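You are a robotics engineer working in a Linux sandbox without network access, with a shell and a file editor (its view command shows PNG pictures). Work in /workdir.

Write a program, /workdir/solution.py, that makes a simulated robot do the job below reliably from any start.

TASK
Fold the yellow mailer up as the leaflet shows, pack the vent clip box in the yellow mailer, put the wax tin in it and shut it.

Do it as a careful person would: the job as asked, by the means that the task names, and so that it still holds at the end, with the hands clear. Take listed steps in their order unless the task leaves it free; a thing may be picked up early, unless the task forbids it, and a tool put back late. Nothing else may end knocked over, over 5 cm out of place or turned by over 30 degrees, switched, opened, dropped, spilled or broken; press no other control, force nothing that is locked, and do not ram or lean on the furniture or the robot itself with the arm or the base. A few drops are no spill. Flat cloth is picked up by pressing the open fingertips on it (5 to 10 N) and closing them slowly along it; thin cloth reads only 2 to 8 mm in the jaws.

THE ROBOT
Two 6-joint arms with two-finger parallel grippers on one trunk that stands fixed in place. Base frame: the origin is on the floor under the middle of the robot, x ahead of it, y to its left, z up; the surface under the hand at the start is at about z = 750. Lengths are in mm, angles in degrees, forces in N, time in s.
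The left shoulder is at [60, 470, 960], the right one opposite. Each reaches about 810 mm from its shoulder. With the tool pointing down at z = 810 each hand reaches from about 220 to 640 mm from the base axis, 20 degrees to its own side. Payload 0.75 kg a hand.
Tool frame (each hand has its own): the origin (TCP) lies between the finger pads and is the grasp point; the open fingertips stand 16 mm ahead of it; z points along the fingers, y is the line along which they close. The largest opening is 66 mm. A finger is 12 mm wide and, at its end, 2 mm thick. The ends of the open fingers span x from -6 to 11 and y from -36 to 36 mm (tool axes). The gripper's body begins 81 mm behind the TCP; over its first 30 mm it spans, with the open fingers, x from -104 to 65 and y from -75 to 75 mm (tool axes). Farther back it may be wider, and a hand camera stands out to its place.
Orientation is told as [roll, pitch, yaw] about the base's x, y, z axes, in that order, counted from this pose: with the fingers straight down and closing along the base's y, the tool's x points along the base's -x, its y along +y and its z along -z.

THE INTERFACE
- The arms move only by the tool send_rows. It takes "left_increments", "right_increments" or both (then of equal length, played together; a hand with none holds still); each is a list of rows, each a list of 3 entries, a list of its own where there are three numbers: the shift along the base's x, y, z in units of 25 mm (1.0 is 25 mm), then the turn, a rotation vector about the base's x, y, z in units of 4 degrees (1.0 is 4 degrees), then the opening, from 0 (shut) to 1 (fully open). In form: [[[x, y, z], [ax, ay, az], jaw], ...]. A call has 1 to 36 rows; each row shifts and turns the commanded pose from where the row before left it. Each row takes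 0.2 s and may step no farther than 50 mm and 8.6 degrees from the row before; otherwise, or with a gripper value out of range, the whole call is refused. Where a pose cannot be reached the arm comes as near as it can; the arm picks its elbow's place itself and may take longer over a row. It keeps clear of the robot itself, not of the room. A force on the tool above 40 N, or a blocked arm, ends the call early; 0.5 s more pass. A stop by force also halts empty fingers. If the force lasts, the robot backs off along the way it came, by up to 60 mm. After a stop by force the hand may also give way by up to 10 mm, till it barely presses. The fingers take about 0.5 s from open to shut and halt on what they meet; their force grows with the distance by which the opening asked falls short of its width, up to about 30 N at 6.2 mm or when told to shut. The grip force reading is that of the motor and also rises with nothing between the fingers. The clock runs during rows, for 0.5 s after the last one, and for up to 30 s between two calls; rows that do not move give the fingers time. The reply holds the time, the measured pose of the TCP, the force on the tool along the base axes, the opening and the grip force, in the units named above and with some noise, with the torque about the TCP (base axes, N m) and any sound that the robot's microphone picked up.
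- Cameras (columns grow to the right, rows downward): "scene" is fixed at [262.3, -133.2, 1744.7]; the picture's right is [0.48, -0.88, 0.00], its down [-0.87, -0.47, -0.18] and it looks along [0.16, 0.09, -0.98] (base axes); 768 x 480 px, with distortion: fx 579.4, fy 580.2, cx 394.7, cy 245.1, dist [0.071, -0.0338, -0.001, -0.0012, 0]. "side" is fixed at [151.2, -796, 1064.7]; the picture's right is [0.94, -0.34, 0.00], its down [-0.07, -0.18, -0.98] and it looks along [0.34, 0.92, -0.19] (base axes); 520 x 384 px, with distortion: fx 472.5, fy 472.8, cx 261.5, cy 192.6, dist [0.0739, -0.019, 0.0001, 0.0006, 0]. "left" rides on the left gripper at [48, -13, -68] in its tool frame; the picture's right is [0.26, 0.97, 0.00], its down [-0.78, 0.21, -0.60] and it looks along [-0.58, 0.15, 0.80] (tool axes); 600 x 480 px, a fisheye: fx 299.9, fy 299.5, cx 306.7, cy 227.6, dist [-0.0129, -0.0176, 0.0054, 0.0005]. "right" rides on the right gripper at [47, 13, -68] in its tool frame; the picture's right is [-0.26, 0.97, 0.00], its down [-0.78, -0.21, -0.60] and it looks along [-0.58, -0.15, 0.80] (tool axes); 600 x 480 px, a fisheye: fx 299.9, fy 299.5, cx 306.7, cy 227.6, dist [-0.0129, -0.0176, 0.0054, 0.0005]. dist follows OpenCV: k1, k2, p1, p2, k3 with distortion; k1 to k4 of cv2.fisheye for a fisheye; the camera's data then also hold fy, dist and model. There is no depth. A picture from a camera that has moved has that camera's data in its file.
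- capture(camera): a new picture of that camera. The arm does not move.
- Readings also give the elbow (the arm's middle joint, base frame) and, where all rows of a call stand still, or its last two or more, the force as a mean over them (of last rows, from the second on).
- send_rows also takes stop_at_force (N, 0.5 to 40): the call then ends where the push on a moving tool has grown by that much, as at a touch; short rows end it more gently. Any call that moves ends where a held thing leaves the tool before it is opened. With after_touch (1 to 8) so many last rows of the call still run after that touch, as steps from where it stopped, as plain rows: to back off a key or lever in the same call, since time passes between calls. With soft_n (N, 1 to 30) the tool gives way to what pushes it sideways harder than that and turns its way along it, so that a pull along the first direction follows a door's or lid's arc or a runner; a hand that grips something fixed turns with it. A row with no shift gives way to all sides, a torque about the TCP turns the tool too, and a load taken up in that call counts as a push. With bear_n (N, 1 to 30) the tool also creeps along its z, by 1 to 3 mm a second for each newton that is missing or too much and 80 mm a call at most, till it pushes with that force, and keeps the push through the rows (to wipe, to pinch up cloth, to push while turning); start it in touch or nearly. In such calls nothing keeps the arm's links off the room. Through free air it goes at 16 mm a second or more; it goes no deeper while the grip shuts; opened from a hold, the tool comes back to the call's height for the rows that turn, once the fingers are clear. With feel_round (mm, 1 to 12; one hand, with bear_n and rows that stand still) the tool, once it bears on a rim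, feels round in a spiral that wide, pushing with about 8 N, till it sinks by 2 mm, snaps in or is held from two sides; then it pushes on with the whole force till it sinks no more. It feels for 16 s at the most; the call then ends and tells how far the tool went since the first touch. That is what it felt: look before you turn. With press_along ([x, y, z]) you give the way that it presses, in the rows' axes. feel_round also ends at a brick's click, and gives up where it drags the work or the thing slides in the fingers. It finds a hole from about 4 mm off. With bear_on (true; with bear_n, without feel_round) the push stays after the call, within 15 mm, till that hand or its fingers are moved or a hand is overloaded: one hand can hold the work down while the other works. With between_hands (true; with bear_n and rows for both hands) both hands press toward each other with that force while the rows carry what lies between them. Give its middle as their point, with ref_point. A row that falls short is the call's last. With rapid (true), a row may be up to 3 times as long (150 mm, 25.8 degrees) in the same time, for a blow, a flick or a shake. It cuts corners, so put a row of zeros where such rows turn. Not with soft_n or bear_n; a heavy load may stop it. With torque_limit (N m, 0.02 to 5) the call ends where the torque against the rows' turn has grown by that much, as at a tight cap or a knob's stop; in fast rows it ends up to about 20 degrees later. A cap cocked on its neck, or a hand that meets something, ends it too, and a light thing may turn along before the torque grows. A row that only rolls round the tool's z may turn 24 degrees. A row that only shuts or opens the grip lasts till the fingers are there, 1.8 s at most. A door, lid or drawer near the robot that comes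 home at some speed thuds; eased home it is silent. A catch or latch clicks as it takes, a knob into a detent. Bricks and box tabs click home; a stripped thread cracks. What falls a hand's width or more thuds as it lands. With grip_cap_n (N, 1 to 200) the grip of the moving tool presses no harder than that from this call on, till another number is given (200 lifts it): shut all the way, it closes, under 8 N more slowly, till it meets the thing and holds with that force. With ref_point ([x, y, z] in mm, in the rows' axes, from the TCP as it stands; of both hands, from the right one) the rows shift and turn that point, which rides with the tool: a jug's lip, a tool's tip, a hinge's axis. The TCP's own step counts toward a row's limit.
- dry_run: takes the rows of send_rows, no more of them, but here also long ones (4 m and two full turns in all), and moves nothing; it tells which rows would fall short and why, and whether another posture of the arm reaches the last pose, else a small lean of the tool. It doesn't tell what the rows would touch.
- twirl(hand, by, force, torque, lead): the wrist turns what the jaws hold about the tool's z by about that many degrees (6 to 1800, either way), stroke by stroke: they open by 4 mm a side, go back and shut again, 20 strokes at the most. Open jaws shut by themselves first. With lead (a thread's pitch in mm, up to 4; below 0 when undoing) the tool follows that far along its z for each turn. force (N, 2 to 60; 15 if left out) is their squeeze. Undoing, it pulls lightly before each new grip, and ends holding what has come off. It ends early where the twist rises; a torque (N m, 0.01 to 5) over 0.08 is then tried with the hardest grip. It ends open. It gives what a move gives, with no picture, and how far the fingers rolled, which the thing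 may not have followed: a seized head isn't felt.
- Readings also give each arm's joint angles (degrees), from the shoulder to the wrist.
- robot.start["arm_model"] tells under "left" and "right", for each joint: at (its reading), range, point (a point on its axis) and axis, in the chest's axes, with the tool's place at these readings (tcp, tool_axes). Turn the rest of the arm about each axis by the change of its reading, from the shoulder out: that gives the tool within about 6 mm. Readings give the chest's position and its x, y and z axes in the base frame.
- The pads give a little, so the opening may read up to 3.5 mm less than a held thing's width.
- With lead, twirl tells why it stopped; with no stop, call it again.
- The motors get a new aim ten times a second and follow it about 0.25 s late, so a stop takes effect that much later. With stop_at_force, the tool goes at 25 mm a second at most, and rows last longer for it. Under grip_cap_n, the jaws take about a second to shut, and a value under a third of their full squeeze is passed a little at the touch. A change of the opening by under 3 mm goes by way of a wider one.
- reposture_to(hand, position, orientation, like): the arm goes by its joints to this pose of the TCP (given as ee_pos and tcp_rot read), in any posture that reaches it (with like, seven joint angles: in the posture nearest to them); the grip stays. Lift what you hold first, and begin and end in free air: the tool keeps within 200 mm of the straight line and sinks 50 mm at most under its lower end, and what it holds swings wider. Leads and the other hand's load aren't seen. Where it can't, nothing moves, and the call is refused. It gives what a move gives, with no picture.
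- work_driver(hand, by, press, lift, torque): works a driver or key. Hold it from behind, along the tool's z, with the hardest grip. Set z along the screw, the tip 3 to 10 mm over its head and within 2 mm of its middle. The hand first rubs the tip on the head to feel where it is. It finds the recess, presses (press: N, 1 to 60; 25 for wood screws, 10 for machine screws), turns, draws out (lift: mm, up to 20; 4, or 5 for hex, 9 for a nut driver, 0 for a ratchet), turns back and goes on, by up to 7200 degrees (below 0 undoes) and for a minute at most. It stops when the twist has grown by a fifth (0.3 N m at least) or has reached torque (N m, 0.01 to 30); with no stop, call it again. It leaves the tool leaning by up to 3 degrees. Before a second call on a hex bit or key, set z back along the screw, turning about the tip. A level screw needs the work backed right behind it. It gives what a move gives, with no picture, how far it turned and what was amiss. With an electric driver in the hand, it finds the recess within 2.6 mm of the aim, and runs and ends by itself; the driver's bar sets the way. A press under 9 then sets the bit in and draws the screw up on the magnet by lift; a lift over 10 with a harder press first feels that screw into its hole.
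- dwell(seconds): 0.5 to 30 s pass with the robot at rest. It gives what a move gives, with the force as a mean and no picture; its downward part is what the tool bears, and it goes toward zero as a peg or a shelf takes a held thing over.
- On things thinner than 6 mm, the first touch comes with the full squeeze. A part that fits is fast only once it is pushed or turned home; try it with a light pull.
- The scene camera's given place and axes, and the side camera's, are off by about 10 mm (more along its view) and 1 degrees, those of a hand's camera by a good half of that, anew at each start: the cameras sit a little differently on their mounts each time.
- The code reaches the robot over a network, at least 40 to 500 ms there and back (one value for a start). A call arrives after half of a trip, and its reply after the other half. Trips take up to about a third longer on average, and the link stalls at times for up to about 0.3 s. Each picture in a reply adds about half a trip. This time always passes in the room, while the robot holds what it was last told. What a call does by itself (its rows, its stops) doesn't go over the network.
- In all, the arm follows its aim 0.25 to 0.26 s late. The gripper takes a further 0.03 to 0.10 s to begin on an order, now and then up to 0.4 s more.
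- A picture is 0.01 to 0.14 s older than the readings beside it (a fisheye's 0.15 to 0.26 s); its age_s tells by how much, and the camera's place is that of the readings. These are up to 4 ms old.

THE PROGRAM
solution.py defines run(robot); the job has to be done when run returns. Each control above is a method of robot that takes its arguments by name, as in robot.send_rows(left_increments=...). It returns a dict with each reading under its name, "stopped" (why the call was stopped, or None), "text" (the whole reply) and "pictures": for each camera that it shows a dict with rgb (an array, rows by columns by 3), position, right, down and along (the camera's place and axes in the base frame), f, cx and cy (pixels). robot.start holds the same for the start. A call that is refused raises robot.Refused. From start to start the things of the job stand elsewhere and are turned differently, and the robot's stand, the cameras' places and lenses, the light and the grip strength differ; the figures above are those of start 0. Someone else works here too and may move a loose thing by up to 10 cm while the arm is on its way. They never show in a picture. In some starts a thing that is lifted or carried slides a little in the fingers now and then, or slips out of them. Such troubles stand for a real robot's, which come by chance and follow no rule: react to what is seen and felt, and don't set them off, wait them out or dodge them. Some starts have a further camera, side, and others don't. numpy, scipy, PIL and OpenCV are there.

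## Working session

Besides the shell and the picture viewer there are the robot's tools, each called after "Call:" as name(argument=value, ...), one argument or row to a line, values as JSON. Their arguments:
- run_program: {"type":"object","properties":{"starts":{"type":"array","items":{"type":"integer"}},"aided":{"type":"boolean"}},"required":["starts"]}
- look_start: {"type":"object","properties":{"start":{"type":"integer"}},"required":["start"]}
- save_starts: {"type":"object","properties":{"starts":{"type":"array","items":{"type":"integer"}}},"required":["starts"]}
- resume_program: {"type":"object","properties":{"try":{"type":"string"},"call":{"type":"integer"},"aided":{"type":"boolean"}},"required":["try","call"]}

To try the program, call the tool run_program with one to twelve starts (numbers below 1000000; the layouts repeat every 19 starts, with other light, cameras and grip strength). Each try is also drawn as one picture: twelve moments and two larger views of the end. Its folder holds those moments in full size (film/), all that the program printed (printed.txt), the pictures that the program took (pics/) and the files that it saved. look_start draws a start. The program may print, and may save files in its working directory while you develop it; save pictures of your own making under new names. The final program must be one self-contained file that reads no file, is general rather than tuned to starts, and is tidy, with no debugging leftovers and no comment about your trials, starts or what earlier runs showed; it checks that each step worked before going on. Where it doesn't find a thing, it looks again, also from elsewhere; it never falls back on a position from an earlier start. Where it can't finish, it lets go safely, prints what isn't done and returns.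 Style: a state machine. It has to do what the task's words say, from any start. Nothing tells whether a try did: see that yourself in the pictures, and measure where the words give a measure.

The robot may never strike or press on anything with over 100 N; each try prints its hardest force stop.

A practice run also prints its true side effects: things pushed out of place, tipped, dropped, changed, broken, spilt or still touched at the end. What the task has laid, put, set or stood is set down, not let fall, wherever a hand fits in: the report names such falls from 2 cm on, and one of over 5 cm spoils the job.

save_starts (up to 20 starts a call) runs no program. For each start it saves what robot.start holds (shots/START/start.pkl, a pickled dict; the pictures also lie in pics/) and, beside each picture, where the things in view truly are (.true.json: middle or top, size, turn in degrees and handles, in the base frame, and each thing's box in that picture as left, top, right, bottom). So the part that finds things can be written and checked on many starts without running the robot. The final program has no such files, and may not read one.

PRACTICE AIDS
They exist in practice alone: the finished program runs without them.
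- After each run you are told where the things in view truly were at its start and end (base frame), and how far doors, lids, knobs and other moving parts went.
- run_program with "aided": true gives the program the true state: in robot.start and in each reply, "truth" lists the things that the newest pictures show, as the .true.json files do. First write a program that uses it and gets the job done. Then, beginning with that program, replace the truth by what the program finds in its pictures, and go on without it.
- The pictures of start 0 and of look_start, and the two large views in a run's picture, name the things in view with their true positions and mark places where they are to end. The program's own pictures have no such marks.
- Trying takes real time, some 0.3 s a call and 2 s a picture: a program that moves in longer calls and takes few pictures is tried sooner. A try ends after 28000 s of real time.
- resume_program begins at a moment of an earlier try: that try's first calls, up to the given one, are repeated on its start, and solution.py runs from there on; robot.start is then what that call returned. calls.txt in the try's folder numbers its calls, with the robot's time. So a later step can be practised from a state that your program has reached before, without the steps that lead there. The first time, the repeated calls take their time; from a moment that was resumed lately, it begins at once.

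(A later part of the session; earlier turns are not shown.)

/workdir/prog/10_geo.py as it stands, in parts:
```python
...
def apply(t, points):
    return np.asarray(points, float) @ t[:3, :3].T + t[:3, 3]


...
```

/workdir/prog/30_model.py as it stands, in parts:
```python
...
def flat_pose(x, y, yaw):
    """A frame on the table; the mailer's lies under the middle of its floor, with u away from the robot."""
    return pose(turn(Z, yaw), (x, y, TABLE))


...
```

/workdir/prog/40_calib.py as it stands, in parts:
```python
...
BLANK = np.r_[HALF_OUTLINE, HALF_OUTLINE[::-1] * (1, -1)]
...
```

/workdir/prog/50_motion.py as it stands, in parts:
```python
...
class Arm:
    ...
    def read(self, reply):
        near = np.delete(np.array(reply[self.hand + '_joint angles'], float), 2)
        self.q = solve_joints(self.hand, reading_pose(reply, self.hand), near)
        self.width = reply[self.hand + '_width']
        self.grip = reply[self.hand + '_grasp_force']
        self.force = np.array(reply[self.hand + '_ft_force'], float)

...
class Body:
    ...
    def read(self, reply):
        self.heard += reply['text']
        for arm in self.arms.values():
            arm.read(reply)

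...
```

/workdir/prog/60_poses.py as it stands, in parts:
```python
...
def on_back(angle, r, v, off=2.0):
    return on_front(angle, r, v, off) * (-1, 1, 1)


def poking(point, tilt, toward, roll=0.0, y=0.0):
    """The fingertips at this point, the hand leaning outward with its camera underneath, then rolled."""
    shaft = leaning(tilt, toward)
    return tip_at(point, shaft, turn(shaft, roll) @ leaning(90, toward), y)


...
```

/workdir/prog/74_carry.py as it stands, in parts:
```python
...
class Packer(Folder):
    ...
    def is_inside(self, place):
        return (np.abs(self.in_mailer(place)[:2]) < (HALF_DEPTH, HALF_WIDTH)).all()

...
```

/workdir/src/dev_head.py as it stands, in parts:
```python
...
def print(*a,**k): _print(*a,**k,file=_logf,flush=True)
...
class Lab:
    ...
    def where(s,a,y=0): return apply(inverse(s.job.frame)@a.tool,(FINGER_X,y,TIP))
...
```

```bash
cd /workdir; cat prog/74_carry.py prog/80_job.py; cat fake.py; cat pg.py
```

```text
# ---------------------------------------------------------------- carrying the two things

GRIP_HEIGHT = 7.0       # of the fingertips over the foot of a thing
JOINT_LOW, JOINT_HIGH = np.array([-170, -95, 8, -170, 14, -170]), np.array([170, 68, 160, 170, 120, 170])


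class Packer(Folder):
    """Picking things up and setting them down."""

    def in_mailer(self, place):
        """A place on the table in the mailer's frame."""
        return flat_place(inverse(self.frame) @ flat_pose(*place))

    def is_inside(self, place):
        return (np.abs(self.in_mailer(place)[:2]) < (HALF_DEPTH, HALF_WIDTH)).all()

    def foot(self, place):
        return TABLE + CARD * self.is_inside(place)

    def grip_for(self, arm, thing, place, gap):
        """The place (x, y, yaw) of the hand for taking a thing: clear of the card and easy for the wrist."""
        def cost(yaw):
            tool = packing((place[0], place[1], yaw), self.foot(place) + GRIP_HEIGHT)
            q, balls = usual_joints(arm.hand, tool), hand_balls(arm, gap)
            points = apply(inverse(self.frame) @ tool, balls[:, :3])
            room = min((card_distance(points + (0, 0, up), self.angles) - balls[:, 3])[points[:, 2] + up > 15].min()
                       for up in (0, 15, 30, 50))
            strain = np.maximum(np.maximum(JOINT_LOW - q, q - JOINT_HIGH), 0).sum()
            strain += np.linalg.norm(tool_pose(arm.hand, q)[:3, 3] - tool[:3, 3])
            return abs((yaw + 10 * arm.side + 180) % 360 - 180) + 25 * max(0, 12 - room) + 30 * strain

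        yaws = range(-170, 180, 10) if thing.round else (place[2], place[2] + 180)
        return np.r_[place[:2], min(yaws, key=cost)]

    def take(self, thing, arm, place):
        """Pick a thing up, after a last look from just above it."""
        body, gap = self.body, min(FULL_GAP, thing.width + 16)
        for k in range(4):
            grip = self.grip_for(arm, thing, place, gap)
            hold = packing(grip, self.foot(place) + GRIP_HEIGHT)
            hover = lifted(hold, 75 if self.is_inside(place) else 50)
            way = Path(arm) if k else self.path(arm).swing(GATE, gap=FULL_GAP)
            body.move(self.base(way).swing(lifted(hold, 100)).to(hover), within=1.5)
            seen = self.spot(thing, arm, place, self.foot(place))
            if seen is None:
                body.move(Path(arm).to(lifted(hold, 100)))
                self.withdraw(arm)
                raise Trouble('the %s is no longer where it was' % thing.name)
            near, place = np.linalg.norm(seen[:2] - place[:2]) < 12 and abs(sin(seen[2] - place[2])) < 0.2, seen
            if near:
                break
        else:
            raise Trouble('the %s does not stay in its place' % thing.name)
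        grip = np.r_[place[:2], grip[2] + (0 if thing.round else (place[2] - grip[2] + 90) % 180 - 90)]
        hold = packing(grip, self.foot(place) + GRIP_HEIGHT)
        body.move(Path(arm).to(lifted(hold, 22), gap=gap, speed=12), within=1.5)
        body.move(Path(arm).to(hold, speed=6))
        self.carried = (thing, arm)
        body.send(Path(arm).to(gap=thing.width - 2, rows=2).to(gap=0).wait(2))
        self.see('held', a=arm)
        self.check_load()

    @staticmethod
    def base(path):
        """The same path, to be continued in the base frame."""
        path.frame = path.flip = np.eye(4)
        return path

    def check_load(self):
        thing, arm = self.carried
        if not thing.width - 6 < arm.width < thing.width + 3:
            raise Trouble('the %s is not in the fingers' % thing.name)

    def carry(self, path, within=None):
        self.body.move(path, within=within)
        self.check_load()

    def set_down(self, put):
        thing, arm = self.carried
        self.carry(Path(arm).to(lifted(put, 9), speed=10), within=1.5)
        self.body.send(Path(arm).to(put, push=(0, 0, -2), speed=3).wait(1))
        self.see('put', a=arm)
        self.body.send(Path(arm).to(gap=thing.width + 6, push=NO_PUSH).wait(3))
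        self.carried = None
        self.body.move(Path(arm).to(lifted(put, 25), speed=8).to(lifted(put, 75), speed=14).to(gap=FULL_GAP))

    def withdraw(self, arm):
        self.body.move(self.path(arm).swing(GATE).swing(REST, gap=FULL_GAP))

    def move_aside(self, thing, place, spot):
        arm = self.left if place[1] > 0 else self.right
        self.take(thing, arm, place)
        put = packing(np.r_[spot, -10 * arm.side], TABLE + GRIP_HEIGHT)
        self.carry(Path(arm).by((0, 0, 20), speed=8))
        way = Path(arm).swing(lifted(put, 20))
        way.steps = [(lifted(t, put[2, 3] + 20 - t[2, 3]), gap, push) for t, gap, push in way.steps]
        self.carry(way)
        self.set_down(put)
        self.withdraw(arm)

    def put_in(self, thing, place):
        """Carry a thing to its berth in the mailer, and give the place where it is then seen."""
        arm = self.left if (thing.berth if self.is_inside(place) else place[1]) > 0 else self.right
        self.take(thing, arm, place)
        self.carry(Path(arm).by((0, 0, TABLE + 85 - arm.aim[2, 3] + TIP), speed=12))
        over = packing((3, thing.berth, 0), 88)
        if not self.is_inside(place):
            self.carry(self.path(arm).swing(GATE))
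        self.carry(Path(arm).to(self.frame @ moved((-15, 0, 0), over)).wait(1))
        self.holding[arm.hand] = 'thing'
        self.look()
        del self.holding[arm.hand]
        tips = apply(arm.tool, (FINGER_X, 0, TIP))
        held = self.spot(thing, arm, tips, tips[2] - GRIP_HEIGHT, 70)
        ahead = 0 if held is None else np.clip((held[:2] - tips[:2]) @ self.frame[:2, 0], -12, 12)
        self.note('ahead', ahead)
        put = self.frame @ packing((3 - ahead, thing.berth, 0), CARD + GRIP_HEIGHT + 1)
        self.carry(Path(arm).to(lifted(put, 75), speed=12), within=1.5)
        self.set_down(put)
        place = self.spot(thing, arm, put[:2, 3], TABLE + CARD, 80)
        self.body.move(Path(arm).by((-20, 0, 10)))
        self.body.move(self.path(arm).to(GATE).swing(REST))
        return place


# ---------------------------------------------------------------- the job as a state machine

# Half of the room on the table that the hands need round the mailer while they fold it.
HAND_ROOM = np.array(mirrored([(-130, 310), (75, 310), (130, 250), (175, 150), (255, 100)]), float)


class Job(Packer):
    """Each state does a step, checks it and returns the next state, or itself for another try."""
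    TRIES = 4

    def __init__(self, robot):
        super().__init__(robot)
        self.state, self.tries = 'survey', Counter()
        self.carried, self.packed = None, []

    def run(self):
        while self.state != 'done':
            self.tries[self.state] += 1
            if self.tries[self.state] > self.TRIES:
                return self.give_up()
            self.enter()
            try:
                self.state = getattr(self, self.state)()
            except Trouble as trouble:
                print('%s: %s' % (self.state.replace('_', ' '), trouble))
                self.recover()
        print('The mailer is folded, packed and shut.')

    def enter(self): pass

    def recover(self):
        raise SystemError('recover')

    def give_up(self):
        raise SystemError('give up')

    def survey(self):
        self.calibrate()
        return 'make_room'

    def make_room(self):
        """Set the two things aside where the blank or the hands would run into them."""
        table = self.table
        swept = [apply(between(self.frame, self.home, t), np.c_[BLANK, 0 * BLANK[:, 0]]) for t in np.linspace(0, 1, 12)]
        needed = table.covered(swept + [apply(self.home, np.c_[HAND_ROOM, 0 * HAND_ROOM[:, 0]])])
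        places = {thing: self.find(thing) for thing in (BOX, TIN)}
        for thing, place in places.items():
            own = table.covered([apply(flat_pose(*place), np.c_[1.4 * thing.outline, 0 * thing.outline[:, 0]])])
            radius = np.linalg.norm(thing.outline, axis=1).max()
            if table.distance(needed)[tuple(table.cells(place))] < radius:
                room = np.minimum(table.distance(needed) - 10, table.distance(~table.bare & (own == 0)) - 12)
                spots = np.argwhere(room > radius - 6) * table.CELL + (WORKSPACE[0], WORKSPACE[2])
                if not len(spots):
                    raise Trouble('there is no room for the %s' % thing.name)
                best = apply(self.home, (205, 215 * np.sign(place[1]), 0))[:2]
                spot = spots[np.linalg.norm(spots - best, axis=1).argmin()]
                self.note('aside', thing.name, place, spot)
                self.move_aside(thing, place, spot)
                return 'make_room'
        return 'place_blank'

    def misplaced(self):
        return (np.abs(flat_place(inverse(self.home) @ self.frame)) > (2.2, 12, 1.5)).any()

    def place_blank(self):
        self.drag_blank()
        self.look()
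        return 'place_blank' if self.misplaced() else 'lift_front'

    def lift_front(self):
        self.hook_front(3 + 2 * self.tries['lift_front'])
        self.rest(self.right)
        self.look()
        if self.angles['front'] > 20:
            return 'lift_back'
        self.let_go(self.left)
        self.look()
        return 'place_blank' if self.misplaced() else 'lift_front'

    def lift_back(self):
        self.crease_back()
        self.look()
        if self.angles['back'] > 25:
            return 'stand_front'
        self.let_go(self.left)
        return 'lift_back'

    def stand_front(self):
        self.hold_flap(self.left)
        self.bend_front(134 + 6 * self.tries['stand_front'])
        self.rest(self.right)
        self.look()
        return 'stand_back' if self.angles['front'] > 72 else 'stand_front'

    def stand_back(self):
        self.hold_flap(self.left)
        self.bend_back(134 + 6 * self.tries['stand_back'])
        self.rest(self.right)
        self.look()
        return 'right_ears' if self.angles['back'] > 70 else 'stand_back'

    def ears_in(self, arm):
        def standing_out():
            return [wall for wall in ('front', 'back') if self.angles['%s %s ear' % (arm.hand, wall)] < 72]

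        self.hold_flap(self.other(arm))
        if arm.hand in self.holding:
            self.let_go(arm)
        for wall in standing_out():
            self.fold_ear(arm, wall)
        self.rest(arm)
        self.look()
        return not standing_out()

    def right_ears(self):
        return 'left_ears' if self.ears_in(self.right) else 'right_ears'

    def left_ears(self):
        return 'left_side' if self.ears_in(self.left) else 'left_ears'

    def side_done(self, arm):
        return abs(self.angles[arm.hand + ' outer'] - 90) < 6 and self.angles[arm.hand + ' top'] + self.angles[arm.hand + ' inner'] > 160

    def left_side(self):
        self.let_go(self.right)
        self.look()
        self.get_under_first(self.left)
        self.look()
        self.clamp_ears(self.right)
        self.look()
        self.note('click', self.roll_side(self.left))
        self.let_go(self.right, self.left)
        self.expect({'right front ear': 85, 'right back ear': 85}, 8)
        self.look()
        if not self.side_done(self.left):
            raise Trouble('the left side did not stay up')
        self.lock(self.left)
        return 'right_side'

    def lock(self, arm):
        for name in ('outer', 'top', 'inner', 'front ear', 'back ear'):
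            self.angles[arm.hand + ' ' + name] = 90.0
            del self.slack[arm.hand + ' ' + name]
        self.slack.update(front=3, back=3)

    def right_side(self):
        self.get_under_second(self.right)
        self.note('click', self.roll_side(self.right))
        self.let_go(self.right, self.left)
        self.look()
        if not self.side_done(self.right):
            raise Trouble('the right side did not stay up')
        self.lock(self.right)
        return 'pack_box'

    def pack(self, thing):
        place = self.put_in(thing, self.find(thing))
        self.look()
        if place is None:
            return False
        corners = apply(inverse(self.frame) @ flat_pose(*place), np.c_[thing.outline, 0 * thing.outline[:, 0]])
        self.note('packed', self.in_mailer(place))
        return corners[:, 0].min() > -39 and np.abs(corners[:, 1]).max() < 74

    def pack_box(self):
        return 'pack_tin' if self.pack(BOX) else 'pack_box'

    def pack_tin(self):
        return 'right_wing' if self.pack(TIN) else 'pack_tin'

    def wing_in(self, arm):
        self.hold_lid(self.other(arm))
        self.look()
        self.fold_wing(arm)
        self.rest(arm)
        self.look()
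        return 80 < self.angles[arm.hand + ' wing'] < 105

    def right_wing(self):
        if not self.wing_in(self.right):
            return 'right_wing'
        self.let_go(self.left)
        self.look()
        return 'left_wing'

    def left_wing(self):
        return 'fold_tuck' if self.wing_in(self.left) else 'left_wing'

    def fold_tuck(self):
        self.hold_lid(self.right)
        self.crease_tuck(self.right)
        self.rest(self.right)
        self.look()
        return 'shut_lid' if self.angles['tuck'] > 35 else 'fold_tuck'

    def shut_lid(self):
        self.close_lid(self.right)
        self.let_go(self.right)
        self.look()
        return 'retire' if self.angles['lid'] + self.angles['back'] > 174 else 'shut_lid'

    def retire(self):
        self.park()
        return 'done'


def run(robot):
    Job(robot).run()
# fake.py x y [x y ...]: play the job with a perfect robot, check joints and clearances
exec(open('pg.py').read())
np.set_printoptions(precision=0,suppress=True)
class FR:
    class Refused(Exception): pass
    start=pickle.load(open('shots/14/start.pkl','rb'))
REC=[]
class FB(Body):
    def send(self,*paths,free=False):
        n=max(len(p.steps) for p in paths); job=self.job
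        rec=dict(label=job.state+'/'+[f.function for f in inspect.stack() if f.function not in('send','move','carry')][0],free=free,frame=job.frame,angles=dict(job.angles),q={h:a.q for h,a in self.arms.items()},steps={h:[(a.aim,a.gap)]*n for h,a in self.arms.items()},moving=[p.arm.hand for p in paths])
        for p in paths:
            p.wait(n-len(p.steps)); a=p.arm; rec['steps'][a.hand]=[x[:2] for x in p.steps]
            for r in a.rows(p.steps,False):
                if np.linalg.norm(r[0])>1.95 or np.linalg.norm(r[1])>2.1: print('BIG ROW',rec['label'],np.linalg.norm(r[0]),np.linalg.norm(r[1]))
            a.q=a.goal.copy(); a.width=max(a.gap,2) if not job.carried else job.carried[0].width
        REC.append(rec); self.t+=n*.2+.8*math.ceil(n/36)
    def dwell(self,s): self.t+=s
import inspect
class FJ(Job):
    def __init__(s,blank,box,tin):
        super().__init__(FR); s.body.__class__=FB; s.body.job=s; s.body.t=0; s.frame=flat_pose(*blank); s.home=flat_pose(350,np.clip(blank[1],-25,30),0); s.where={BOX:np.array(box,float),TIN:np.array(tin,float)}; s.state='place_blank'; s.looks=0; s.park()
    def look(s): s.looks+=1; s.body.t+=1.5
    def find(s,t): return s.where[t]
    def spot(s,t,arm,near,*a,**k): return np.r_[near[:2],s.where[t][2] if not s.is_inside(np.r_[near[:2],0]) else 0]
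def report(REC,near=6,low=None):
    for rec in REC:
        for h in rec['moving']:
            st=rec['steps'][h]; oh=[x for x in HANDS if x!=h][0]; worst={}; q=rec['q'][h]; q5=999; bad=''; reach=0
            for k,(T,g) in enumerate(st):
                q,txt=joints(h,T,q); q5=min(q5,abs(q[4])); reach=max(reach,np.linalg.norm(T[:3,3]-199.7*T[:3,2]-(60,470*SIDE[h],960)))
                if '!!' in txt: bad=txt
                if k%2 and k<len(st)-1 or k and np.allclose(T,st[k-1][0]): continue
                if low is not None: low.append((rec['label'],np.concatenate([apply(inverse(rec['frame'])@T,x[2]) for x in hulls(h,g).values()])))
                oT,og=rec['steps'][oh][k]
                for d,p,t in gclear(h,T,g,rec['frame'],rec['angles'],(oh,oT,og) if np.linalg.norm(oT[:3,3]-T[:3,3])<300 else None,near+10):
                    card=not t.startswith(('table','stand','other'))
                    if d>near and not t.startswith('other'): continue
                    if not rec['free'] and (card or p in('f+','f-') and t=='table'): continue
                    if card and p in('f+','f-') and k<3: continue
                    key=(p,t.split('[')[0])
                    if d<worst.get(key,(99,))[0]: worst[key]=(d,k)
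            o=['%s-%s %.0f@%d/%d'%(*a,d,k,len(st)) for a,(d,k) in sorted(worst.items(),key=lambda x:x[1])[:3]]
            if o or bad or q5<14 or reach>592: print('  %s %s:'%(rec['label'],h[0]),'; '.join(o),bad,'q5=%.0f'%q5 if q5<14 else '','reach %.0f'%reach if reach>592 else '')
if __name__=='__main__':
    y=float(sys.argv[1]); j=FJ((370,y,0),(555,y+215,-10),(555,y-215,0)); j.run(); print('t',j.body.t,'looks',j.looks,'calls',len(REC))
    low=[]; report(REC,low=low); pickle.dump(low,open('low.pkl','wb'))
# offline: load the program parts and the dev helpers
import glob as _g
for _f in sorted(_g.glob('/workdir/prog/[0-9]*.py')): exec(compile(open(_f).read(),_f,'exec'))
_d=open('/workdir/dev.py').read(); exec(_d[_d.index('\n'):])
_d=open('/workdir/geom.py').read(); exec(_d[_d.index('from scipy.spatial import'):].replace('def draw(','def draw3(').replace('return draw(','return draw3(').replace('def clear(','def gclear(').replace('fmt(clear(','fmt(gclear('))
_d=open('/workdir/src/dev_head.py').read(); exec(_d[_d.index('TNAME='):_d.index('class Spy')])
import time
def overlay(fit,H=320):
    out=[]; poses,pts=SKIN.shape(*fit.state(fit.x))
    for v,s in zip(fit.views,fit.shifts(fit.x)):
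        d=v.draw(poses,pts,s); im=(np.dstack([v.yellow*v.known,d,(1-v.known)*.7])*255).clip(0,255).astype(np.uint8)
        ys,xs=np.nonzero(d>.5)
        if len(ys): im=im[max(0,ys.min()-15):ys.max()+15,max(0,xs.min()-15):xs.max()+15]
        k=min(H*1.25/im.shape[1],H/im.shape[0]); out.append(cv2.resize(im,None,fx=k,fy=k))
    return out
```

```bash
cd /workdir; cat src/dev_head.py; cat build.py last.sh post.py; cat geom.py
```

```text
# ---------------------------------------------------------------- dev helpers
import pickle, base64, zlib, time, sys, types
_m=types.ModuleType('sol'); sys.modules['sol']=_m
def _reg():
    for n,c in list(globals().items()):
        if isinstance(c,type) and c.__module__ in('<run_path>','__main__','sol'): c.__module__='sol'; setattr(_m,n,c)
_logf=open('log.txt','w')
_print=print
def print(*a,**k): _print(*a,**k,file=_logf,flush=True)
np.set_printoptions(precision=1, suppress=True, linewidth=170)
TNAME={'front wall':'front','back wall':'back','lid':'lid','tuck flap':'tuck'}
for _h in HANDS: TNAME.update({_h+' '+a:_h+' '+b for a,b in(('front ear','front ear'),('back ear','back ear'),('outer wall','outer'),('wall top','top'),('inner wall','inner'),('lid wing','wing'))})
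SHORT={n:(''.join(w[0] for w in n.split()).upper() if n not in('lid','tuck') else n.upper()) for n in CREASES}
PIVOT={'front':(-46.5,0),'back':(46.5,0),'lid':(105.7,0),'tuck':(195.4,0)}
for _h,_s in SIDE.items(): PIVOT.update({_h+' '+a:(u,_s*v) for a,u,v in(('front ear',-76.6,90),('back ear',76.7,90),('outer',0,93.2),('top',0,152.3),('inner',0,159.1),('wing',148.9,82))})
def truth_state(truth,fresh,full=False):
    ang={TNAME[n[14:]]:t['now'] for n,t in truth.items() if n[14:] in TNAME and n.startswith('yellow')}
    m=truth['yellow mailer']; fr={TNAME[n[14:]]:t for n,t in fresh.items() if n[14:] in TNAME and n.startswith('yellow')}
    free=[k for k in CREASES if k not in fr]
    x0=np.r_[m['centre'][0],m['centre'][1],m['yaw']+90.,0,0,0,[ang.get(k,0) for k in free]]
    def un(x): return flat_pose(*x[:3])@nudge(np.r_[0,0,x[3],x[4],x[5],0]),{**ang,**dict(zip(free,x[6:]))}
    def res(x):
        F,A=un(x); P=panel_poses(A); o=[apply(F@P[PANELS[k][0]],np.r_[PIVOT[k],1.5])-t['pivot'] for k,t in fr.items()]
        if 'yellow mailer' in fresh: o+=[apply(F,(0,0,1.5))-m['centre'],[x[2]-x0[2]]]
        return np.concatenate(o+[(x-x0)*np.r_[.01,.01,.01,.1,.1,.1,np.full(len(free),.01)]])
    x=least_squares(res,x0,loss='soft_l1').x
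    if np.abs(x-x0).max()>120: x0[6:]=np.where([k in('front','back') for k in free],80,x0[6:]); x=least_squares(res,x0,loss='soft_l1').x
    return (x[:6] if full else x[:3]),un(x)[1]
class Spy:
    def __init__(self, robot, calls=0, truth=None):
        self.r=robot; self.start=robot.start; self.Refused=robot.Refused; self.calls=calls; self.truth=truth or {}; self.log=[]; self.note(robot.start); self.shots=[]; self.body=None; self.t=0; self.label=''
    def note(self,r):
        self.last=r
        if 'time' in r: self.t=r['time']; self.fresh={}
        for t in r.get('truth') or []: self.truth[t['name']]=t; self.fresh[t['name']]=t
    def send_rows(self,**k):
        r=self.r.send_rows(**k); self.calls+=1; self.note(r)
        self.log.append((self.calls,k,{a:b for a,b in r.items() if a not in('pictures','text')}))
        known=('time','left_','right_','chest','left joints','right joints','stops so far')
        for l in r['text'].split('\n'):
            if not l.startswith(known): print('   !',self.calls,l[:260])
        return r
    def capture(self,camera):
        r=self.r.capture(camera=camera); self.calls+=1; self.note(r)
        if self.body:
            p=dict(r['pictures'][camera]); p['rgb']=cv2.imencode('.png',p['rgb'])[1]
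            self.shots.append(dict(call=self.calls,t=self.t,camera=camera,pic=p,label=self.label,truth=dict(self.truth),fresh=self.fresh,arms={h:(a.tool,a.width,a.mount) for h,a in self.body.arms.items()},scene=getattr(self.job,'scene',None),off=getattr(self.job,'off',None)))
        return r
    def dwell(self,**k):
        r=self.r.dwell(**k); self.calls+=1; self.note(r); return r
    def dry_run(self,**k):
        r=self.r.dry_run(**k); self.calls+=1; return r
    def angles(self):
        if 'yellow mailer' not in self.truth: return ''
        x,ang=truth_state(self.truth,self.fresh,True); x=x if np.abs(x[3:]).max()>1.5 else x[:3]; fr={TNAME.get(n[14:]) for n in self.fresh}
        return 'M%s '%x+' '.join('%s%s %.0f'%(SHORT[n],'' if n in fr else '?',ang[n]) for n in CREASES if abs(ang.get(n,0))>=2.5)
def dump_state(spy,name,obj):
    _reg(); body=obj.body; r=body.robot; body.robot=None
    pickle.dump((spy.calls,obj,spy.truth),open('state_%s.pkl'%name,'wb')); body.robot=r
    print('== state',name,'call',spy.calls)
def load_state(robot,blob):
    _reg(); calls,obj,truth=pickle.loads(zlib.decompress(base64.b64decode(blob)))
    spy=Spy(robot,calls,truth); obj.body.robot=spy
    return spy,obj
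class Lab:
    def __init__(s,robot):
        if BLOB: s.spy,s.job=load_state(robot,BLOB)
        else:
            s.spy=Spy(robot); s.job=Job(s.spy); s.job.survey(); s.job.body.picture('scene')
            x,_=truth_state(s.spy.truth,s.spy.fresh); s.job.off=s.job.frame@inverse(flat_pose(*x)); print('off',s.job.frame[:3,3]-flat_pose(*x)[:3,3],to_rotvec(s.job.off[:3,:3])); s.save('cal')
        s.body=s.job.body; s.L,s.R=s.job.left,s.job.right; s.pics=[]; s.spy.body=s.body; s.spy.job=s.job; s.paths=[]
        s.job.__class__=Folding; Folding.see=staticmethod(s.see); Folding.save=staticmethod(s.save); Folding.sync=staticmethod(s.sync)
        send=Body.send
        def logged(self,*paths,free=False):
            n=max(len(p.steps) for p in paths)
            rec=dict(call=s.spy.calls+1,label=s.spy.label,free=free,frame=s.job.frame,angles=dict(getattr(s.job,'angles',{})),q={h:a.q for h,a in self.arms.items()},steps={h:[(a.aim,a.gap)]*n for h,a in self.arms.items()},moving=[p.arm.hand for p in paths])
            for p in paths: p.wait(n-len(p.steps)); rec['steps'][p.arm.hand]=[x[:2] for x in p.steps]
            s.paths.append(rec); send(self,*paths,free=free)
        Body.send=logged
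    def save(s,name): dump_state(s.spy,name,s.job)
    def tip(s,p,along,cam,y=0):
        return s.job.frame@pose(facing(along,cam),p)@pose(None,(-FINGER_X,-y,-TIP))
    def where(s,a,y=0): return apply(inverse(s.job.frame)@a.tool,(FINGER_X,y,TIP))
    def see(s,label,*cams,a=None,y=0):
        s.spy.label=label
        for c in cams:
            p=s.body.picture(c.rstrip('.'))
            if not c.endswith('.'):
                im=p['rgb'].copy(); im=im[:,84:684].copy() if c=='scene' else im; cv2.putText(im,label,(8,22),0,.8,(255,0,0),2); s.pics.append(im)
        print('%-10s t%.0f'%(label,s.spy.t),'%s F%s w%.1f g%.0f'%(s.where(a,y),a.force.round().astype(int),a.width,getattr(a,'grip',0)) if a else '',s.spy.angles())
    def sync(s,label,*cams,**k):
        s.see(label,*(cams or('scene.',)),**k)
        x,s.job.angles=truth_state(s.spy.truth,s.spy.fresh); s.job.frame=s.job.off@flat_pose(*x); return x
    def done(s,cols=4,h=320):
        ims=[cv2.resize(i,(int(h*1.25),h),interpolation=cv2.INTER_AREA) for i in s.pics]
        if ims:
            while len(ims)%cols and len(ims)>cols: ims.append(ims[0]*0)
            cv2.imwrite('sheet.png',np.vstack([np.hstack(ims[i:i+cols]) for i in range(0,len(ims),cols)])[...,::-1])
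        pickle.dump(s.spy.log,open('moves.pkl','wb')); pickle.dump(s.paths,open('paths.pkl','wb')); pickle.dump(s.spy.shots,open('shots.pkl','wb'))
def run(robot):
    lab=Lab(robot)
    try: main(lab,lab.body,lab.L,lab.R)
    except Trouble as e: print('TROUBLE',e); lab.see('trouble',*[c for c in('side','scene','left','right') if c in lab.body.cameras])
    finally: lab.done()
import sys,base64,zlib,pickle,glob
# build.py main.py [run state]
parts=['geo','kin','calib','model','moves','motion']+[p for p in('job0','fold') if glob.glob(f'src/{p}.py')]+['dev_head']
src=''.join(open(f'src/{p}.py').read() for p in parts)
blob=None
if len(sys.argv)>2:
    run=sorted(glob.glob(f'runs/{sys.argv[2]}*'))[0]
    raw=open(f'{run}/state_{sys.argv[3]}.pkl','rb').read()
    blob=base64.b64encode(zlib.compress(raw)).decode()
    import pickletools
    print(run,'call',next(a for o,a,_ in pickletools.genops(raw) if o.name.startswith('BININT')))
open('solution.py','w').write(src+f'\nBLOB={blob!r}\n'+open(sys.argv[1]).read())
#!/bin/bash
# last.sh [n]: logs of the newest n run folders
for r in $(ls -d /workdir/runs/* | tail -${1:-1}); do echo "## $r"; cat $r/log.txt | sed -E 's/ (LFE|LBE|RFE|RBE|LO|RO)\?? (88|89|90|91)//g; s/ (LT|RT|LI|RI)\?? (8[3-9]|9[0-6])//g' | cut -c1-260; done
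cp $r/sheet.png /workdir/pics/a.png 2>/dev/null
[ -z "$1" ] && cd /workdir && python3 post.py $(basename $r)
true
# post.py [run]: clearances along the recorded paths
import sys,os
exec(open('/workdir/geom.py').read())
run=sorted(glob.glob(f'/workdir/runs/{sys.argv[1]}*'))[0] if len(sys.argv)>1 else max(glob.glob('/workdir/runs/*'),key=os.path.getmtime)
for rec in pickle.load(open(run+'/paths.pkl','rb')):
    for h in rec['moving']:
        st=rec['steps'][h]; oh=[x for x in HANDS if x!=h][0]; worst={}; q=rec['q'][h]; q5=999; bad=''
        for k,(T,g) in enumerate(st):
            q,txt=joints(h,T,q); q5=min(q5,abs(q[4]))
            if '!!' in txt: bad=txt
            if k%2 and k<len(st)-1 or k and np.allclose(T,st[k-1][0]): continue
            oT,og=rec['steps'][oh][k]
            for d,p,t in clear(h,T,g,rec['frame'],rec['angles'],(oh,oT,og) if np.linalg.norm(oT[:3,3]-T[:3,3])<300 else None,5):
                card=not t.startswith(('table','stand','other'))
                if not rec['free'] and (card or p in('f+','f-') and t=='table'): continue
                if card and p in('f+','f-') and k<2: continue
                key=(p,t.split('[')[0])
                if d<worst.get(key,(99,))[0]: worst[key]=(d,k)
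        o=['%s-%s %.0f@%d/%d'%(*a,d,k,len(st)) for a,(d,k) in sorted(worst.items(),key=lambda x:x[1])[:3]]
        if o or bad or q5<12: print('  ~%d %s %s:'%(rec['call'],rec['label'],h[0]),'; '.join(o),bad,'q5=%.0f'%q5 if q5<12 else '')
# offline clearance checker
exec(open('/workdir/dev.py').read())
for _p in ('calib','model','moves'): exec(open(f'/workdir/src/{_p}.py').read())
from scipy.spatial import ConvexHull
def boxpts(x,y,z): return np.array([(a,b,c) for a in x for b in y for c in z],float)
def gripper_parts(hand,gap):
    s=SIDE[hand]; P={}
    for sd,n in((1,'f+'),(-1,'f-')):
        P[n]=np.r_[finger_section(gap,sd,0),finger_section(gap,sd,70)]
        b=finger_section(gap,sd,70); c=b.copy(); c[:,2]=-81; P[n+'b']=np.r_[b,c]
    P['rail']=np.r_[boxpts((-22,22),(-75,75),(-81,-102)),boxpts((-38,38),(-25,25),(-81,-102))]; P['motor']=boxpts((-26,26),(-28,28),(-100,-150))
    P['cube']=boxpts((42,65),(-13*s-11,-13*s+11),(-65,-92))
    P['d405']=boxpts((-104,-58),(-22,22),(-85,-128))
    P['mount']=boxpts((-70,0),(-14,14),(-105,-140))
    P['wrist']=boxpts((-25,25),(-25,25),(-150,-225))
    return P
_H={}
def hulls(hand,gap):
    k=(hand,round(gap))
    if k not in _H: _H[k]={n:(p,np.unique(ConvexHull(p).equations.round(5),axis=0),surf(p)) for n,p in gripper_parts(hand,gap).items()}
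    return _H[k]
def surf(p):
    h=ConvexHull(p); o=[p]
    for a,b,c in h.simplices:
        for i,j in((a,b),(b,c),(a,c)):
            n=int(np.linalg.norm(p[i]-p[j])/6)+2; o.append(np.linspace(p[i],p[j],n))
    return np.unique(np.concatenate(o).round(2),axis=0)
def _samples(poly):
    lo,hi=poly.min(0),poly.max(0)
    g=np.array([(a,b) for a in np.arange(lo[0],hi[0],2.0) for b in np.arange(lo[1],hi[1],2.0) if cv2.pointPolygonTest(poly.astype(np.float32),(float(a),float(b)),False)>=0])
    e=np.concatenate([np.linspace(a,b,int(np.linalg.norm(b-a))+2) for a,b in zip(poly,np.roll(poly,-1,0))])
    g=np.r_[g,e]; return np.c_[g,np.full(len(g),1.5)]
SAMP={n:_samples(v[3]) for n,v in PANELS.items()}
def sdist(eq,pts): return (pts@eq[:,:3].T+eq[:,3]).max(1)
def clear(hand,T,gap,frame,angles,other=None,near=12):
    """list of (distance, part, thing)"""
    out=[]; H=hulls(hand,gap); PP=panel_poses(angles); Ti=inverse(T)
    for n,S in SAMP.items():
        q=apply(Ti@frame@PP[n],S)
        for k,(p,eq,_) in H.items():
            m=((q>p.min(0)-near-2)&(q<p.max(0)+near+2)).all(1)
            if m.any():
                d=sdist(eq,q[m]); i=d.argmin(); out.append((d[i]-1.5,k,n+str(S[m][i,:2].round().astype(int))))
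    for k,(p,eq,sf) in H.items():
        w=apply(T,sf)
        out.append((np.maximum(w[:,2]-750,250-w[:,0]).min(),k,'table'))
        out.append((np.maximum(np.maximum(w[:,2]-838,w[:,0]-174),772-w[:,2]).min(),k,'stand'))
        if other:
            oh,oT,og=other; q=apply(inverse(oT),w)
            for k2,(p2,eq2,_) in hulls(oh,og).items(): out.append((sdist(eq2,q).min(),k,'other '+k2))
    return sorted(o for o in out if o[0]<near)
def fmt(o,n=4): return '; '.join('%s-%s %.0f'%(k,t,d) for d,k,t in o[:n])
HOME={'left':np.array([60.5,16,66,0,98,60.]),'right':np.array([60.5,16,66,0,98,60.])}
LIM=np.array([(-175,175),(-104,70),(2,178),(-175,175),(-105,126),(-175,175)])
def joints(hand,T,near=None):
    q=solve_joints(hand,T,HOME[hand] if near is None else near)
    err=np.linalg.norm(tool_pose(hand,q)[:3,3]-T[:3,3])
    bad=' !!' if err>1 or (q<LIM[:,0]+2).any() or (q>LIM[:,1]-2).any() else ''
    return q,'q'+str(q.round().astype(int))+bad
def tipT(frame,p,along,cam,y=0): return frame@pose(facing(along,cam),p)@pose(None,(-FINGER_X,-y,-TIP))
def draw(frame,angles,grips,S=1.5,label=''):
    ims=[]
    for ax,(o1,o2),(w,h) in ((((0,-1,0),(-1,0,0)),(260,220),(520,400)),(((0,-1,0),(0,0,-1)),(260,290),(520,320)),(((1,0,0),(0,0,-1)),(220,290),(440,320))):
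        im=np.full((int(400*S*.75),int(w*S*.75),3),255,np.uint8); A=np.array(ax,float).T
        f=lambda p:(((p-frame[:3,3])@A+(o1,o2))*S*.75).astype(np.int32)
        for b in (boxpts((250,640),(-300,300),(720,750)),boxpts((0,174),(-300,300),(772,838))):
            cv2.polylines(im,[cv2.convexHull(f(b))],True,(150,150,150),1)
        PP=panel_poses(angles)
        for n,v in PANELS.items(): cv2.polylines(im,[f(apply(frame@PP[n],np.c_[v[3],np.full(len(v[3]),1.5)]))],True,(200,150,0),2,cv2.LINE_AA)
        for hand,T,gap in grips:
            for k,p in gripper_parts(hand,gap).items(): cv2.polylines(im,[cv2.convexHull(f(apply(T,p)))],True,(255,0,0) if hand=='right' else (0,0,255),1,cv2.LINE_AA)
        cv2.putText(im,label,(5,15),0,.5,(0,0,0),1); ims.append(im)
    return np.hstack(ims)
def load_shots(run):
    S=pickle.load(open(sorted(glob.glob(f'/workdir/runs/{run}*'))[0]+'/shots.pkl','rb'))
    for s in S: s['pic']['rgb']=cv2.imdecode(s['pic']['rgb'],1)
    return S
def shot_camera(s):
    c=s['camera']
    return s['scene'] if c=='scene' else camera_pose(s['pic']) if c=='side' else s['arms'][c][0]@s['arms'][c][2]

def check(label,frame,angles,grips,near=None,n=4,lim=12):
    """grips: {hand:(local pose, gap)}"""
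    near=near if near is not None else {}
    W={h:(frame@T,g) for h,(T,g) in grips.items()}
    for k,(h,(T,g)) in enumerate(W.items()):
        o=[(oh,)+W[oh] for oh in W if oh!=h]
        near[h],txt=joints(h,T,near.get(h))
        print('%-9s %s %s | %s'%(label,h[0],txt,fmt(clear(h,T,g,frame,angles,o[0] if o and k==0 else None,lim),n)))
    return draw(frame,angles,[(h,T,g) for h,(T,g) in W.items()],label=label)
```

```bash
cd /workdir; ls runs | tail -5; ls runs/$(ls runs | tail -1); head -c 1500 runs/$(ls runs | tail -1)/calls.txt; cat dev.py | head -60
```

```text
045_start14
046_start14
047_start14
048_start14
049_start14
calls.txt
film
film.png
log.txt
moves.pkl
paths.pkl
pics
printed.txt
sheet.png
shots.pkl
solution.py
state_home.pkl
state_tucked.pkl
1 3.3 s send_rows
2 3.7 s capture
3 9.2 s send_rows
4 9.6 s capture
5 12.2 s send_rows
6 12.5 s capture
7 16.9 s send_rows
8 17.3 s capture
9 20.2 s send_rows
10 20.6 s capture
11 24.2 s send_rows
12 24.6 s capture
13 29.0 s send_rows
14 33.3 s send_rows
15 33.7 s capture
16 36.3 s send_rows
17 36.9 s capture
18 41.2 s send_rows
19 41.6 s capture
20 44.5 s send_rows
21 44.9 s capture
22 48.7 s send_rows
23 49.1 s capture
24 53.7 s send_rows
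25 58.6 s capture
26 59.2 s capture
27 64.9 s send_rows
28 66.2 s send_rows
29 67.5 s send_rows
30 68.8 s send_rows
31 70.8 s send_rows
32 71.2 s capture
33 71.8 s capture
34 72.4 s capture
35 76.0 s send_rows
36 76.4 s capture
37 78.6 s send_rows
38 79.0 s capture
39 81.6 s send_rows
40 82.9 s send_rows
41 84.8 s send_rows
42 85.2 s capture
43 85.8 s capture
44 86.4 s capture
45 90.1 s send_rows
46 90.5 s capture
47 92.7 s send_rows
48 90.9 s capture
49 91.5 s capture
50 93.8 s send_rows
51 96.6 s send_rows
52 97.7 s send_rows
53 99.1 s send_rows
54 100.8 s send_rows
55 103.2 s send_rows
56 109.6 s send_rows
57 109.8 s capture
58 112.4 s send_rows
59 112.8 s capture
60 116.4 s send_rows
61 117.5 s send_rows
62 119.3 s send_rows
63 127.6 s send_rows
64 132.6 s send_rows
65 132.9 s capture
66 133.5 s capture
67 136.9 s send_rows
68 138.8 s send_rows
69 139.2 s capture
70 143.5 s send_rows
71 146.2 s send_rows
72 147.6 s send_rows
73 148.0 s capture
74 152.0 s send_rows
75 158.3 s send_rows
76 158.7 s capture
77 166.8 s dwell
78 169.7 s sendexec(open('/workdir/src/geo.py').read());exec(open('/workdir/src/kin.py').read())
import pickle,glob,json,sys,os
np.set_printoptions(precision=2,suppress=True,linewidth=170)
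def sheet(ims,cols,path,scale=1,rgb=True):
    ims=[cv2.resize(i,None,fx=scale,fy=scale,interpolation=cv2.INTER_AREA if scale<1 else cv2.INTER_CUBIC) for i in ims]
    H=max(i.shape[0] for i in ims);W=max(i.shape[1] for i in ims)
    rows=(len(ims)+cols-1)//cols
    o=np.zeros((H*rows,W*cols,3),np.uint8)
    for k,i in enumerate(ims):
        if i.ndim==2: i=np.dstack([i]*3)
        o[k//cols*H:k//cols*H+i.shape[0],k%cols*W:k%cols*W+i.shape[1]]=i
    cv2.imwrite(path,o[...,::-1] if rgb else o)
def loadpic(base):
    p=json.load(open(base+'.json')); p['rgb']=cv2.imread(base+'.png')[...,::-1].copy(); return p
def rectify(pic,M,u0=-130,u1=280,v0=-240,v1=240,res=3,T=None,z=0):
    # top view in mailer frame M: up = +u, left = +v
    T=camera_pose(pic) if T is None else T
    uu=np.arange(u1,u0,-1/res); vv=np.arange(v1,v0,-1/res)
    P=np.stack(list(np.meshgrid(uu,vv,indexing='ij'))+[np.full((len(uu),len(vv)),z)],-1)
    px=Lens(pic).project(apply(inverse(T)@M,P)).astype(np.float32)
    return cv2.remap(pic['rgb'],px[...,0],px[...,1],cv2.INTER_CUBIC)
```

```bash
cd /workdir; sed -i 's/    def look(s): s.looks+=1/    def enter(s): print(s.state,end=" ")\n    def look(s): s.looks+=1/' fake.py; python3 fake.py 0 2>&1 | tail -5
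```

```text
    return self.give_up()
           ~~~~~~~~~~~~^^
  File "/workdir/prog/80_job.py", line 37, in give_up
    raise SystemError('give up')
SystemError: give up
```

```bash
cd /workdir; python3 fake.py 0 2>/dev/null | tail -5
```

```text
place_blank lift_front lift_back stand_front stand_back right_ears left_ears left_side right_side pack_box pack_box pack_box pack_box 
```

```bash
cd /workdir; python3 - <<'E'
s=open('fake.py').read()
s=s.replace("return np.r_[near[:2],s.where[t][2] if not s.is_inside(np.r_[near[:2],0]) else 0]","return np.r_[near[:2],s.where[t][2]] if not s.is_inside(np.r_[near[:2],0]) else np.r_[apply(s.frame,(3,t.berth,0))[:2],0]")
open('fake.py','w').write(s)
E
time python3 fake.py 0 2>&1 | tail -70
```

```text
place_blank lift_front lift_back stand_front stand_back right_ears left_ears left_side right_side pack_box pack_tin right_wing left_wing fold_tuck shut_lid retire The mailer is folded, packed and shut.
t 616.3000000000001 looks 24 calls 134
  place_blank/let_go l: f+-table 2@0/8; f--table 2@0/8   
  place_blank/let_go r: f+-table 2@0/8; f--table 2@0/8   
  lift_front/hook_front r: f+-front 2@4/7; rail-stand 4@4/7; f--front 5@4/7   
  lift_front/hook_front r: rail-stand 4@0/28   
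  lift_back/crease_back r: rail-stand 2@28/30   
  lift_back/crease_back r: rail-stand 1@2/53   
  stand_front/bend_front r: rail-stand 6@0/26; d405-other d405 16@22/26   
  stand_front/bend_front r: f+-front -4@4/15   
  stand_back/bend_back r: f+-tuck 3@24/26; f+-right wing 4@24/26   
  stand_back/bend_back r: d405-tuck -19@6/21; f+b-right wing -13@6/21; f-b-right wing -13@2/21   
  right_ears/fold_ear r: f--right front ear 5@14/16   
  right_ears/fold_ear r: f+-right front ear -3@4/11; f--right front ear -3@4/11   
  right_ears/fold_ear r: f+-right back ear 4@8/10   
  right_ears/fold_ear r: rail-right wing -6@0/11; f--right back ear -3@4/11; f+-right back ear -3@4/11   
  left_ears/let_go l: f+-table 2@0/8; f--table 2@0/8   
  left_ears/fold_ear l: f+-left front ear 5@14/16   
  left_ears/fold_ear l: f--left front ear -3@4/11; f+-left front ear -3@4/11   
  left_ears/fold_ear l: f--left back ear 4@8/10   
  left_ears/fold_ear l: rail-left wing -6@0/11; f+-left back ear -3@4/11; f--left back ear -3@4/11   
  left_side/let_go r: f+-table 2@0/8; f--table 2@0/8   
  left_side/get_under_first r: f+-front -0@4/7; f--front 2@4/7   
  left_side/let_go r: f+-right front ear -1@4/15; f--right back ear -1@4/15; f--right wing 4@4/15   
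  left_side/let_go l: d405-tuck 4@0/15   
  right_side/get_under_second l: f--left top -7@4/6; f--left outer -5@4/6; f--left front ear -5@4/6   
  right_side/let_go r: d405-tuck 4@0/15   
  right_side/let_go l: d405-tuck 6@0/15   
  pack_box/set_down l: f--front 3@6/8; f+-front 3@6/8   
  pack_tin/set_down r: f+-front 3@6/8; f--front 3@6/8   
  right_wing/fold_wing r: f+-right wing 3@4/10   
  right_wing/let_go l: f+b-tuck 5@0/16; f-b-tuck 5@0/16   
  left_wing/fold_wing l: f--left wing 3@4/10   
  fold_tuck/crease_tuck r: f--tuck 2@8/10; f--lid 3@6/10; f-b-tuck 5@0/10   
  shut_lid/close_lid r: f+-tuck 3@22/24   
real	0m53.240s
user	0m49.044s
sys	0m1.051s
```

```bash
cd /workdir; cat > k4.py <<'E'
src=open('fake.py').read(); exec(src[:src.index("if __name__")])
F=flat_pose(350,0,0)
for back,(angle,tilt,toward,roll) in ((140,(140,30,30,0)),(120,(120,35,35,-20)),(100,(100,45,40,-20)),(85,(85,50,42,-20)),(81,(72,55,42,-20))):
    T=F@poking(on_back(angle,52,-60,3),tilt,toward,roll)
    print(back,fmt(gclear('right',T,0,F,{'back':back,'front':81},None,15),5))
E
python3 k4.py; grep -n "72" src/fold.py | head
```

```text
140 f+-back[ 96 -64] -0; f--back[ 96 -64] 1; f+-lid[106 -56] 2; f--lid[106 -55] 2; f+-right back ear[103 -90] 11
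120 f+-back[ 96 -64] -0; f--back[ 96 -64] 0; f+-lid[106 -54] 2; f--lid[106 -53] 3; f+-right wing[109 -82] 6
100 f+-back[102 -56] -0; f+-lid[106 -57] 0; f--back[102 -56] 1; f--lid[106 -55] 2; f+-right wing[109 -82] 6
85 f+-back[104 -58] -1; f+-lid[106 -59] -1; f--back[102 -56] -0; f+-right wing[151 -82] 0; f+b-right wing[171 -94] 1
81 f--back[100 -54] 5; f+b-right wing[171 -94] 6; f+-lid[106 -55] 6; f+-back[106 -55] 6; f--lid[106 -54] 7
34:    return tip_at(behind('lid', {'back': back}, LID_HINGE + 72, -22, 0), turn(Y, 90 - back) @ leaning(25, 0), -Y)
160:        for angle, tilt, toward in ((120, 35, 35), (100, 45, 40), (85, 50, 42), (72, 55, 42)):
223:                                              (88, 47, 42, 28, 14, 54), (90, 60, 43, 18, 21, 48), (90, 72, 46, 10, 27, 40)):
227:            if inner in (14, 36, 72):
324:        for lid, tuck, push in ((12, 118, (0, 0, -5)), (25, 118, (0, 0, -6)), (36, 118, (0, 0, -5)), (47, 118, (0, 0, -3)), (58, 118, (0, 0, -2)), (72, 112, (0, 0, -2))):
```

```bash
cd /workdir; cat > k5.py <<'E'
exec(open('pg.py').read())
low=pickle.load(open('low.pkl','rb'))
im=np.full((560,900,3),255,np.uint8); f=lambda p:np.stack([450-p[...,1],350-p[...,0]],-1).astype(np.int32)
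ext={}
for lim,col in((70,(200,200,255)),(45,(120,120,255)),(28,(255,0,0))):
    for l,p in low:
        if l.startswith('pack'): continue
        q=p[p[:,2]<lim]
        for a in f(q)[::3]: cv2.circle(im,tuple(map(int,a)),1,col,-1)
        if lim==28 and len(q): ext[l]=np.maximum(ext.get(l,-999),[q[:,0].max(),np.abs(q[:,1]).max()])
cv2.polylines(im,[f(BLANK)],True,(200,150,0),2); cv2.polylines(im,[f(HAND_ROOM)],True,(0,150,0),1)
for u in range(-200,351,50): cv2.putText(im,str(u),(0,350-u),0,.4,(0,0,0))
for v in range(-400,401,50): cv2.putText(im,str(v),(440-v,555),0,.4,(0,0,0))
cv2.imwrite('pics/a.png',im[...,::-1])
for k,v in ext.items(): print(k,v)
E
python3 k5.py
```

```text
place_blank/drag_blank [ 75.42 136.7 ]
place_blank/let_go [ 77.61 136.7 ]
lift_front/hook_front [47.35 54.7 ]
lift_front/press [58.82 64.33]
lift_back/crease_back [118.2 186.4]
lift_back/press [118.2  190.48]
stand_front/bend_front [-88.62  35.83]
right_ears/fold_ear [ 85.6  239.69]
left_ears/hold_flap [ 39.03 179.26]
left_ears/press [ 47.8  194.57]
left_ears/let_go [ 47.8  194.57]
left_ears/fold_ear [ 85.6  239.69]
left_side/let_go [ 47.8  194.57]
left_side/get_under_first [ 21.22 358.08]
left_side/clamp_ears [ -2.  173.7]
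left_side/roll_side [  7.83 235.54]
right_side/pinch [  4.33 102.65]
right_side/get_under_second [ 21.22 358.1 ]
right_side/roll_side [  7.83 235.54]
right_side/let_go [  7.33 105.37]
```

View /workdir/pics/a.png

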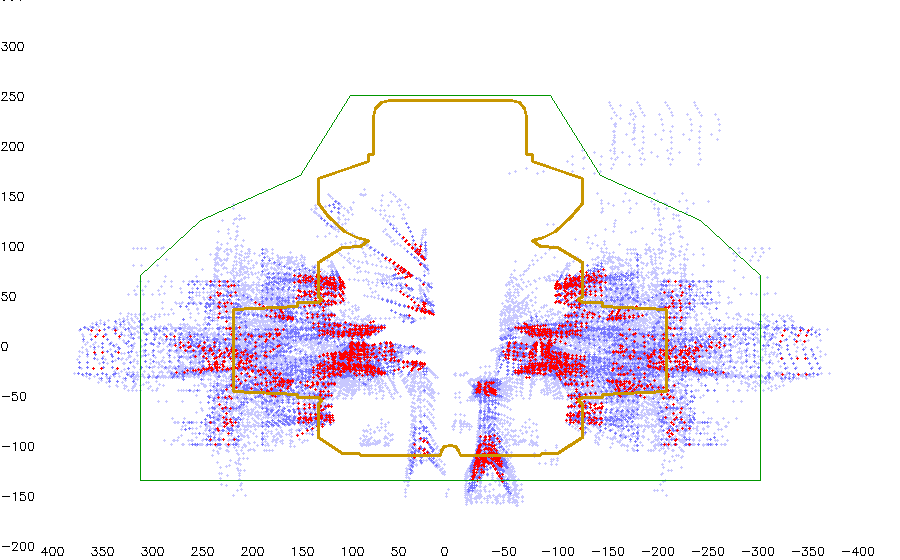

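```bash
cd /workdir; df -h . | tail -1; du -sh runs; ls runs/049_start14/pics | head -5;  ls runs/049_start14/pics | wc -l; python3 - <<'E'
import json,glob,pickle
for n in (0,3,14):
    t=json.load(open(glob.glob(f'shots/{n}/pics/*scene.true.json')[0]))
    t=t if isinstance(t,list) else t.get('things',t)
    for x in t:
        if not x['name'].startswith('yellow mailer '): print(n,{k:v for k,v in x.items() if k in('name','centre','top','size','yaw')})
m=pickle.load(open('runs/049_start14/moves.pkl','rb')); print(m[0][2].keys(), len(m[0][2].get('truth') or []))
E
```

```text
/dev/vda        252G  2.4G   79G   3% /
760M	runs
339_left.json
339_left.png
340_left.json
340_left.png
341_right.json
44
0 {'name': 'yellow mailer', 'centre': [361.0, 2.0, 751.0], 'size': [186.0, 93.0, 3.0], 'yaw': -79.0}
0 {'name': 'vent clip box', 'centre': [459.0, 228.0, 758.0], 'size': [70.0, 46.0, 17.0], 'yaw': -75.0}
0 {'name': 'wax tin', 'centre': [540.0, -219.0, 758.0], 'size': [54.0, 54.0, 17.0], 'yaw': 13.0}
3 {'name': 'yellow mailer', 'centre': [349.0, 2.0, 751.0], 'size': [186.0, 93.0, 3.0], 'yaw': -70.0}
3 {'name': 'vent clip box', 'centre': [565.0, 209.0, 758.0], 'size': [70.0, 46.0, 17.0], 'yaw': 127.0}
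3 {'name': 'wax tin', 'centre': [460.0, -253.0, 758.0], 'size': [54.0, 54.0, 17.0], 'yaw': 92.0}
3 {'name': 'blue helmet', 'centre': [446.0, 690.0, 879.0], 'size': [298.0, 283.0, 259.0], 'yaw': -90.0}
3 {'name': 'pivot cap', 'centre': [380.0, 465.0, 756.0], 'size': [34.0, 34.0, 13.0], 'yaw': -90.0}
3 {'name': 'spoiler', 'centre': [315.0, 450.0, 758.0], 'size': [95.0, 39.0, 16.0], 'yaw': -90.0}
14 {'name': 'yellow mailer', 'centre': [370.0, 50.0, 751.0], 'size': [186.0, 93.0, 3.0], 'yaw': -90.0}
14 {'name': 'vent clip box', 'centre': [470.0, 282.0, 758.0], 'size': [70.0, 46.0, 17.0], 'yaw': 16.0}
14 {'name': 'wax tin', 'centre': [354.0, -222.0, 758.0], 'size': [54.0, 54.0, 17.0], 'yaw': -72.0}
14 {'name': 'pivot cap', 'centre': [315.0, 415.0, 756.0], 'size': [34.0, 34.0, 13.0], 'yaw': -90.0}
dict_keys(['stopped', 'time', 'left_ee_pos', 'left_tcp_rot', 'left_ft_force', 'left_wrist_torque', 'left_width', 'left_grasp_force', 'left_joint angles', 'left_elbow', 'right_ee_pos', 'right_tcp_rot', 'right_ft_force', 'right_wrist_torque', 'right_width', 'right_grasp_force', 'right_joint angles', 'right_elbow', "right joints allow a turn about the tool's z of", 'chest position', 'chest axes', 'truth']) 16
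```

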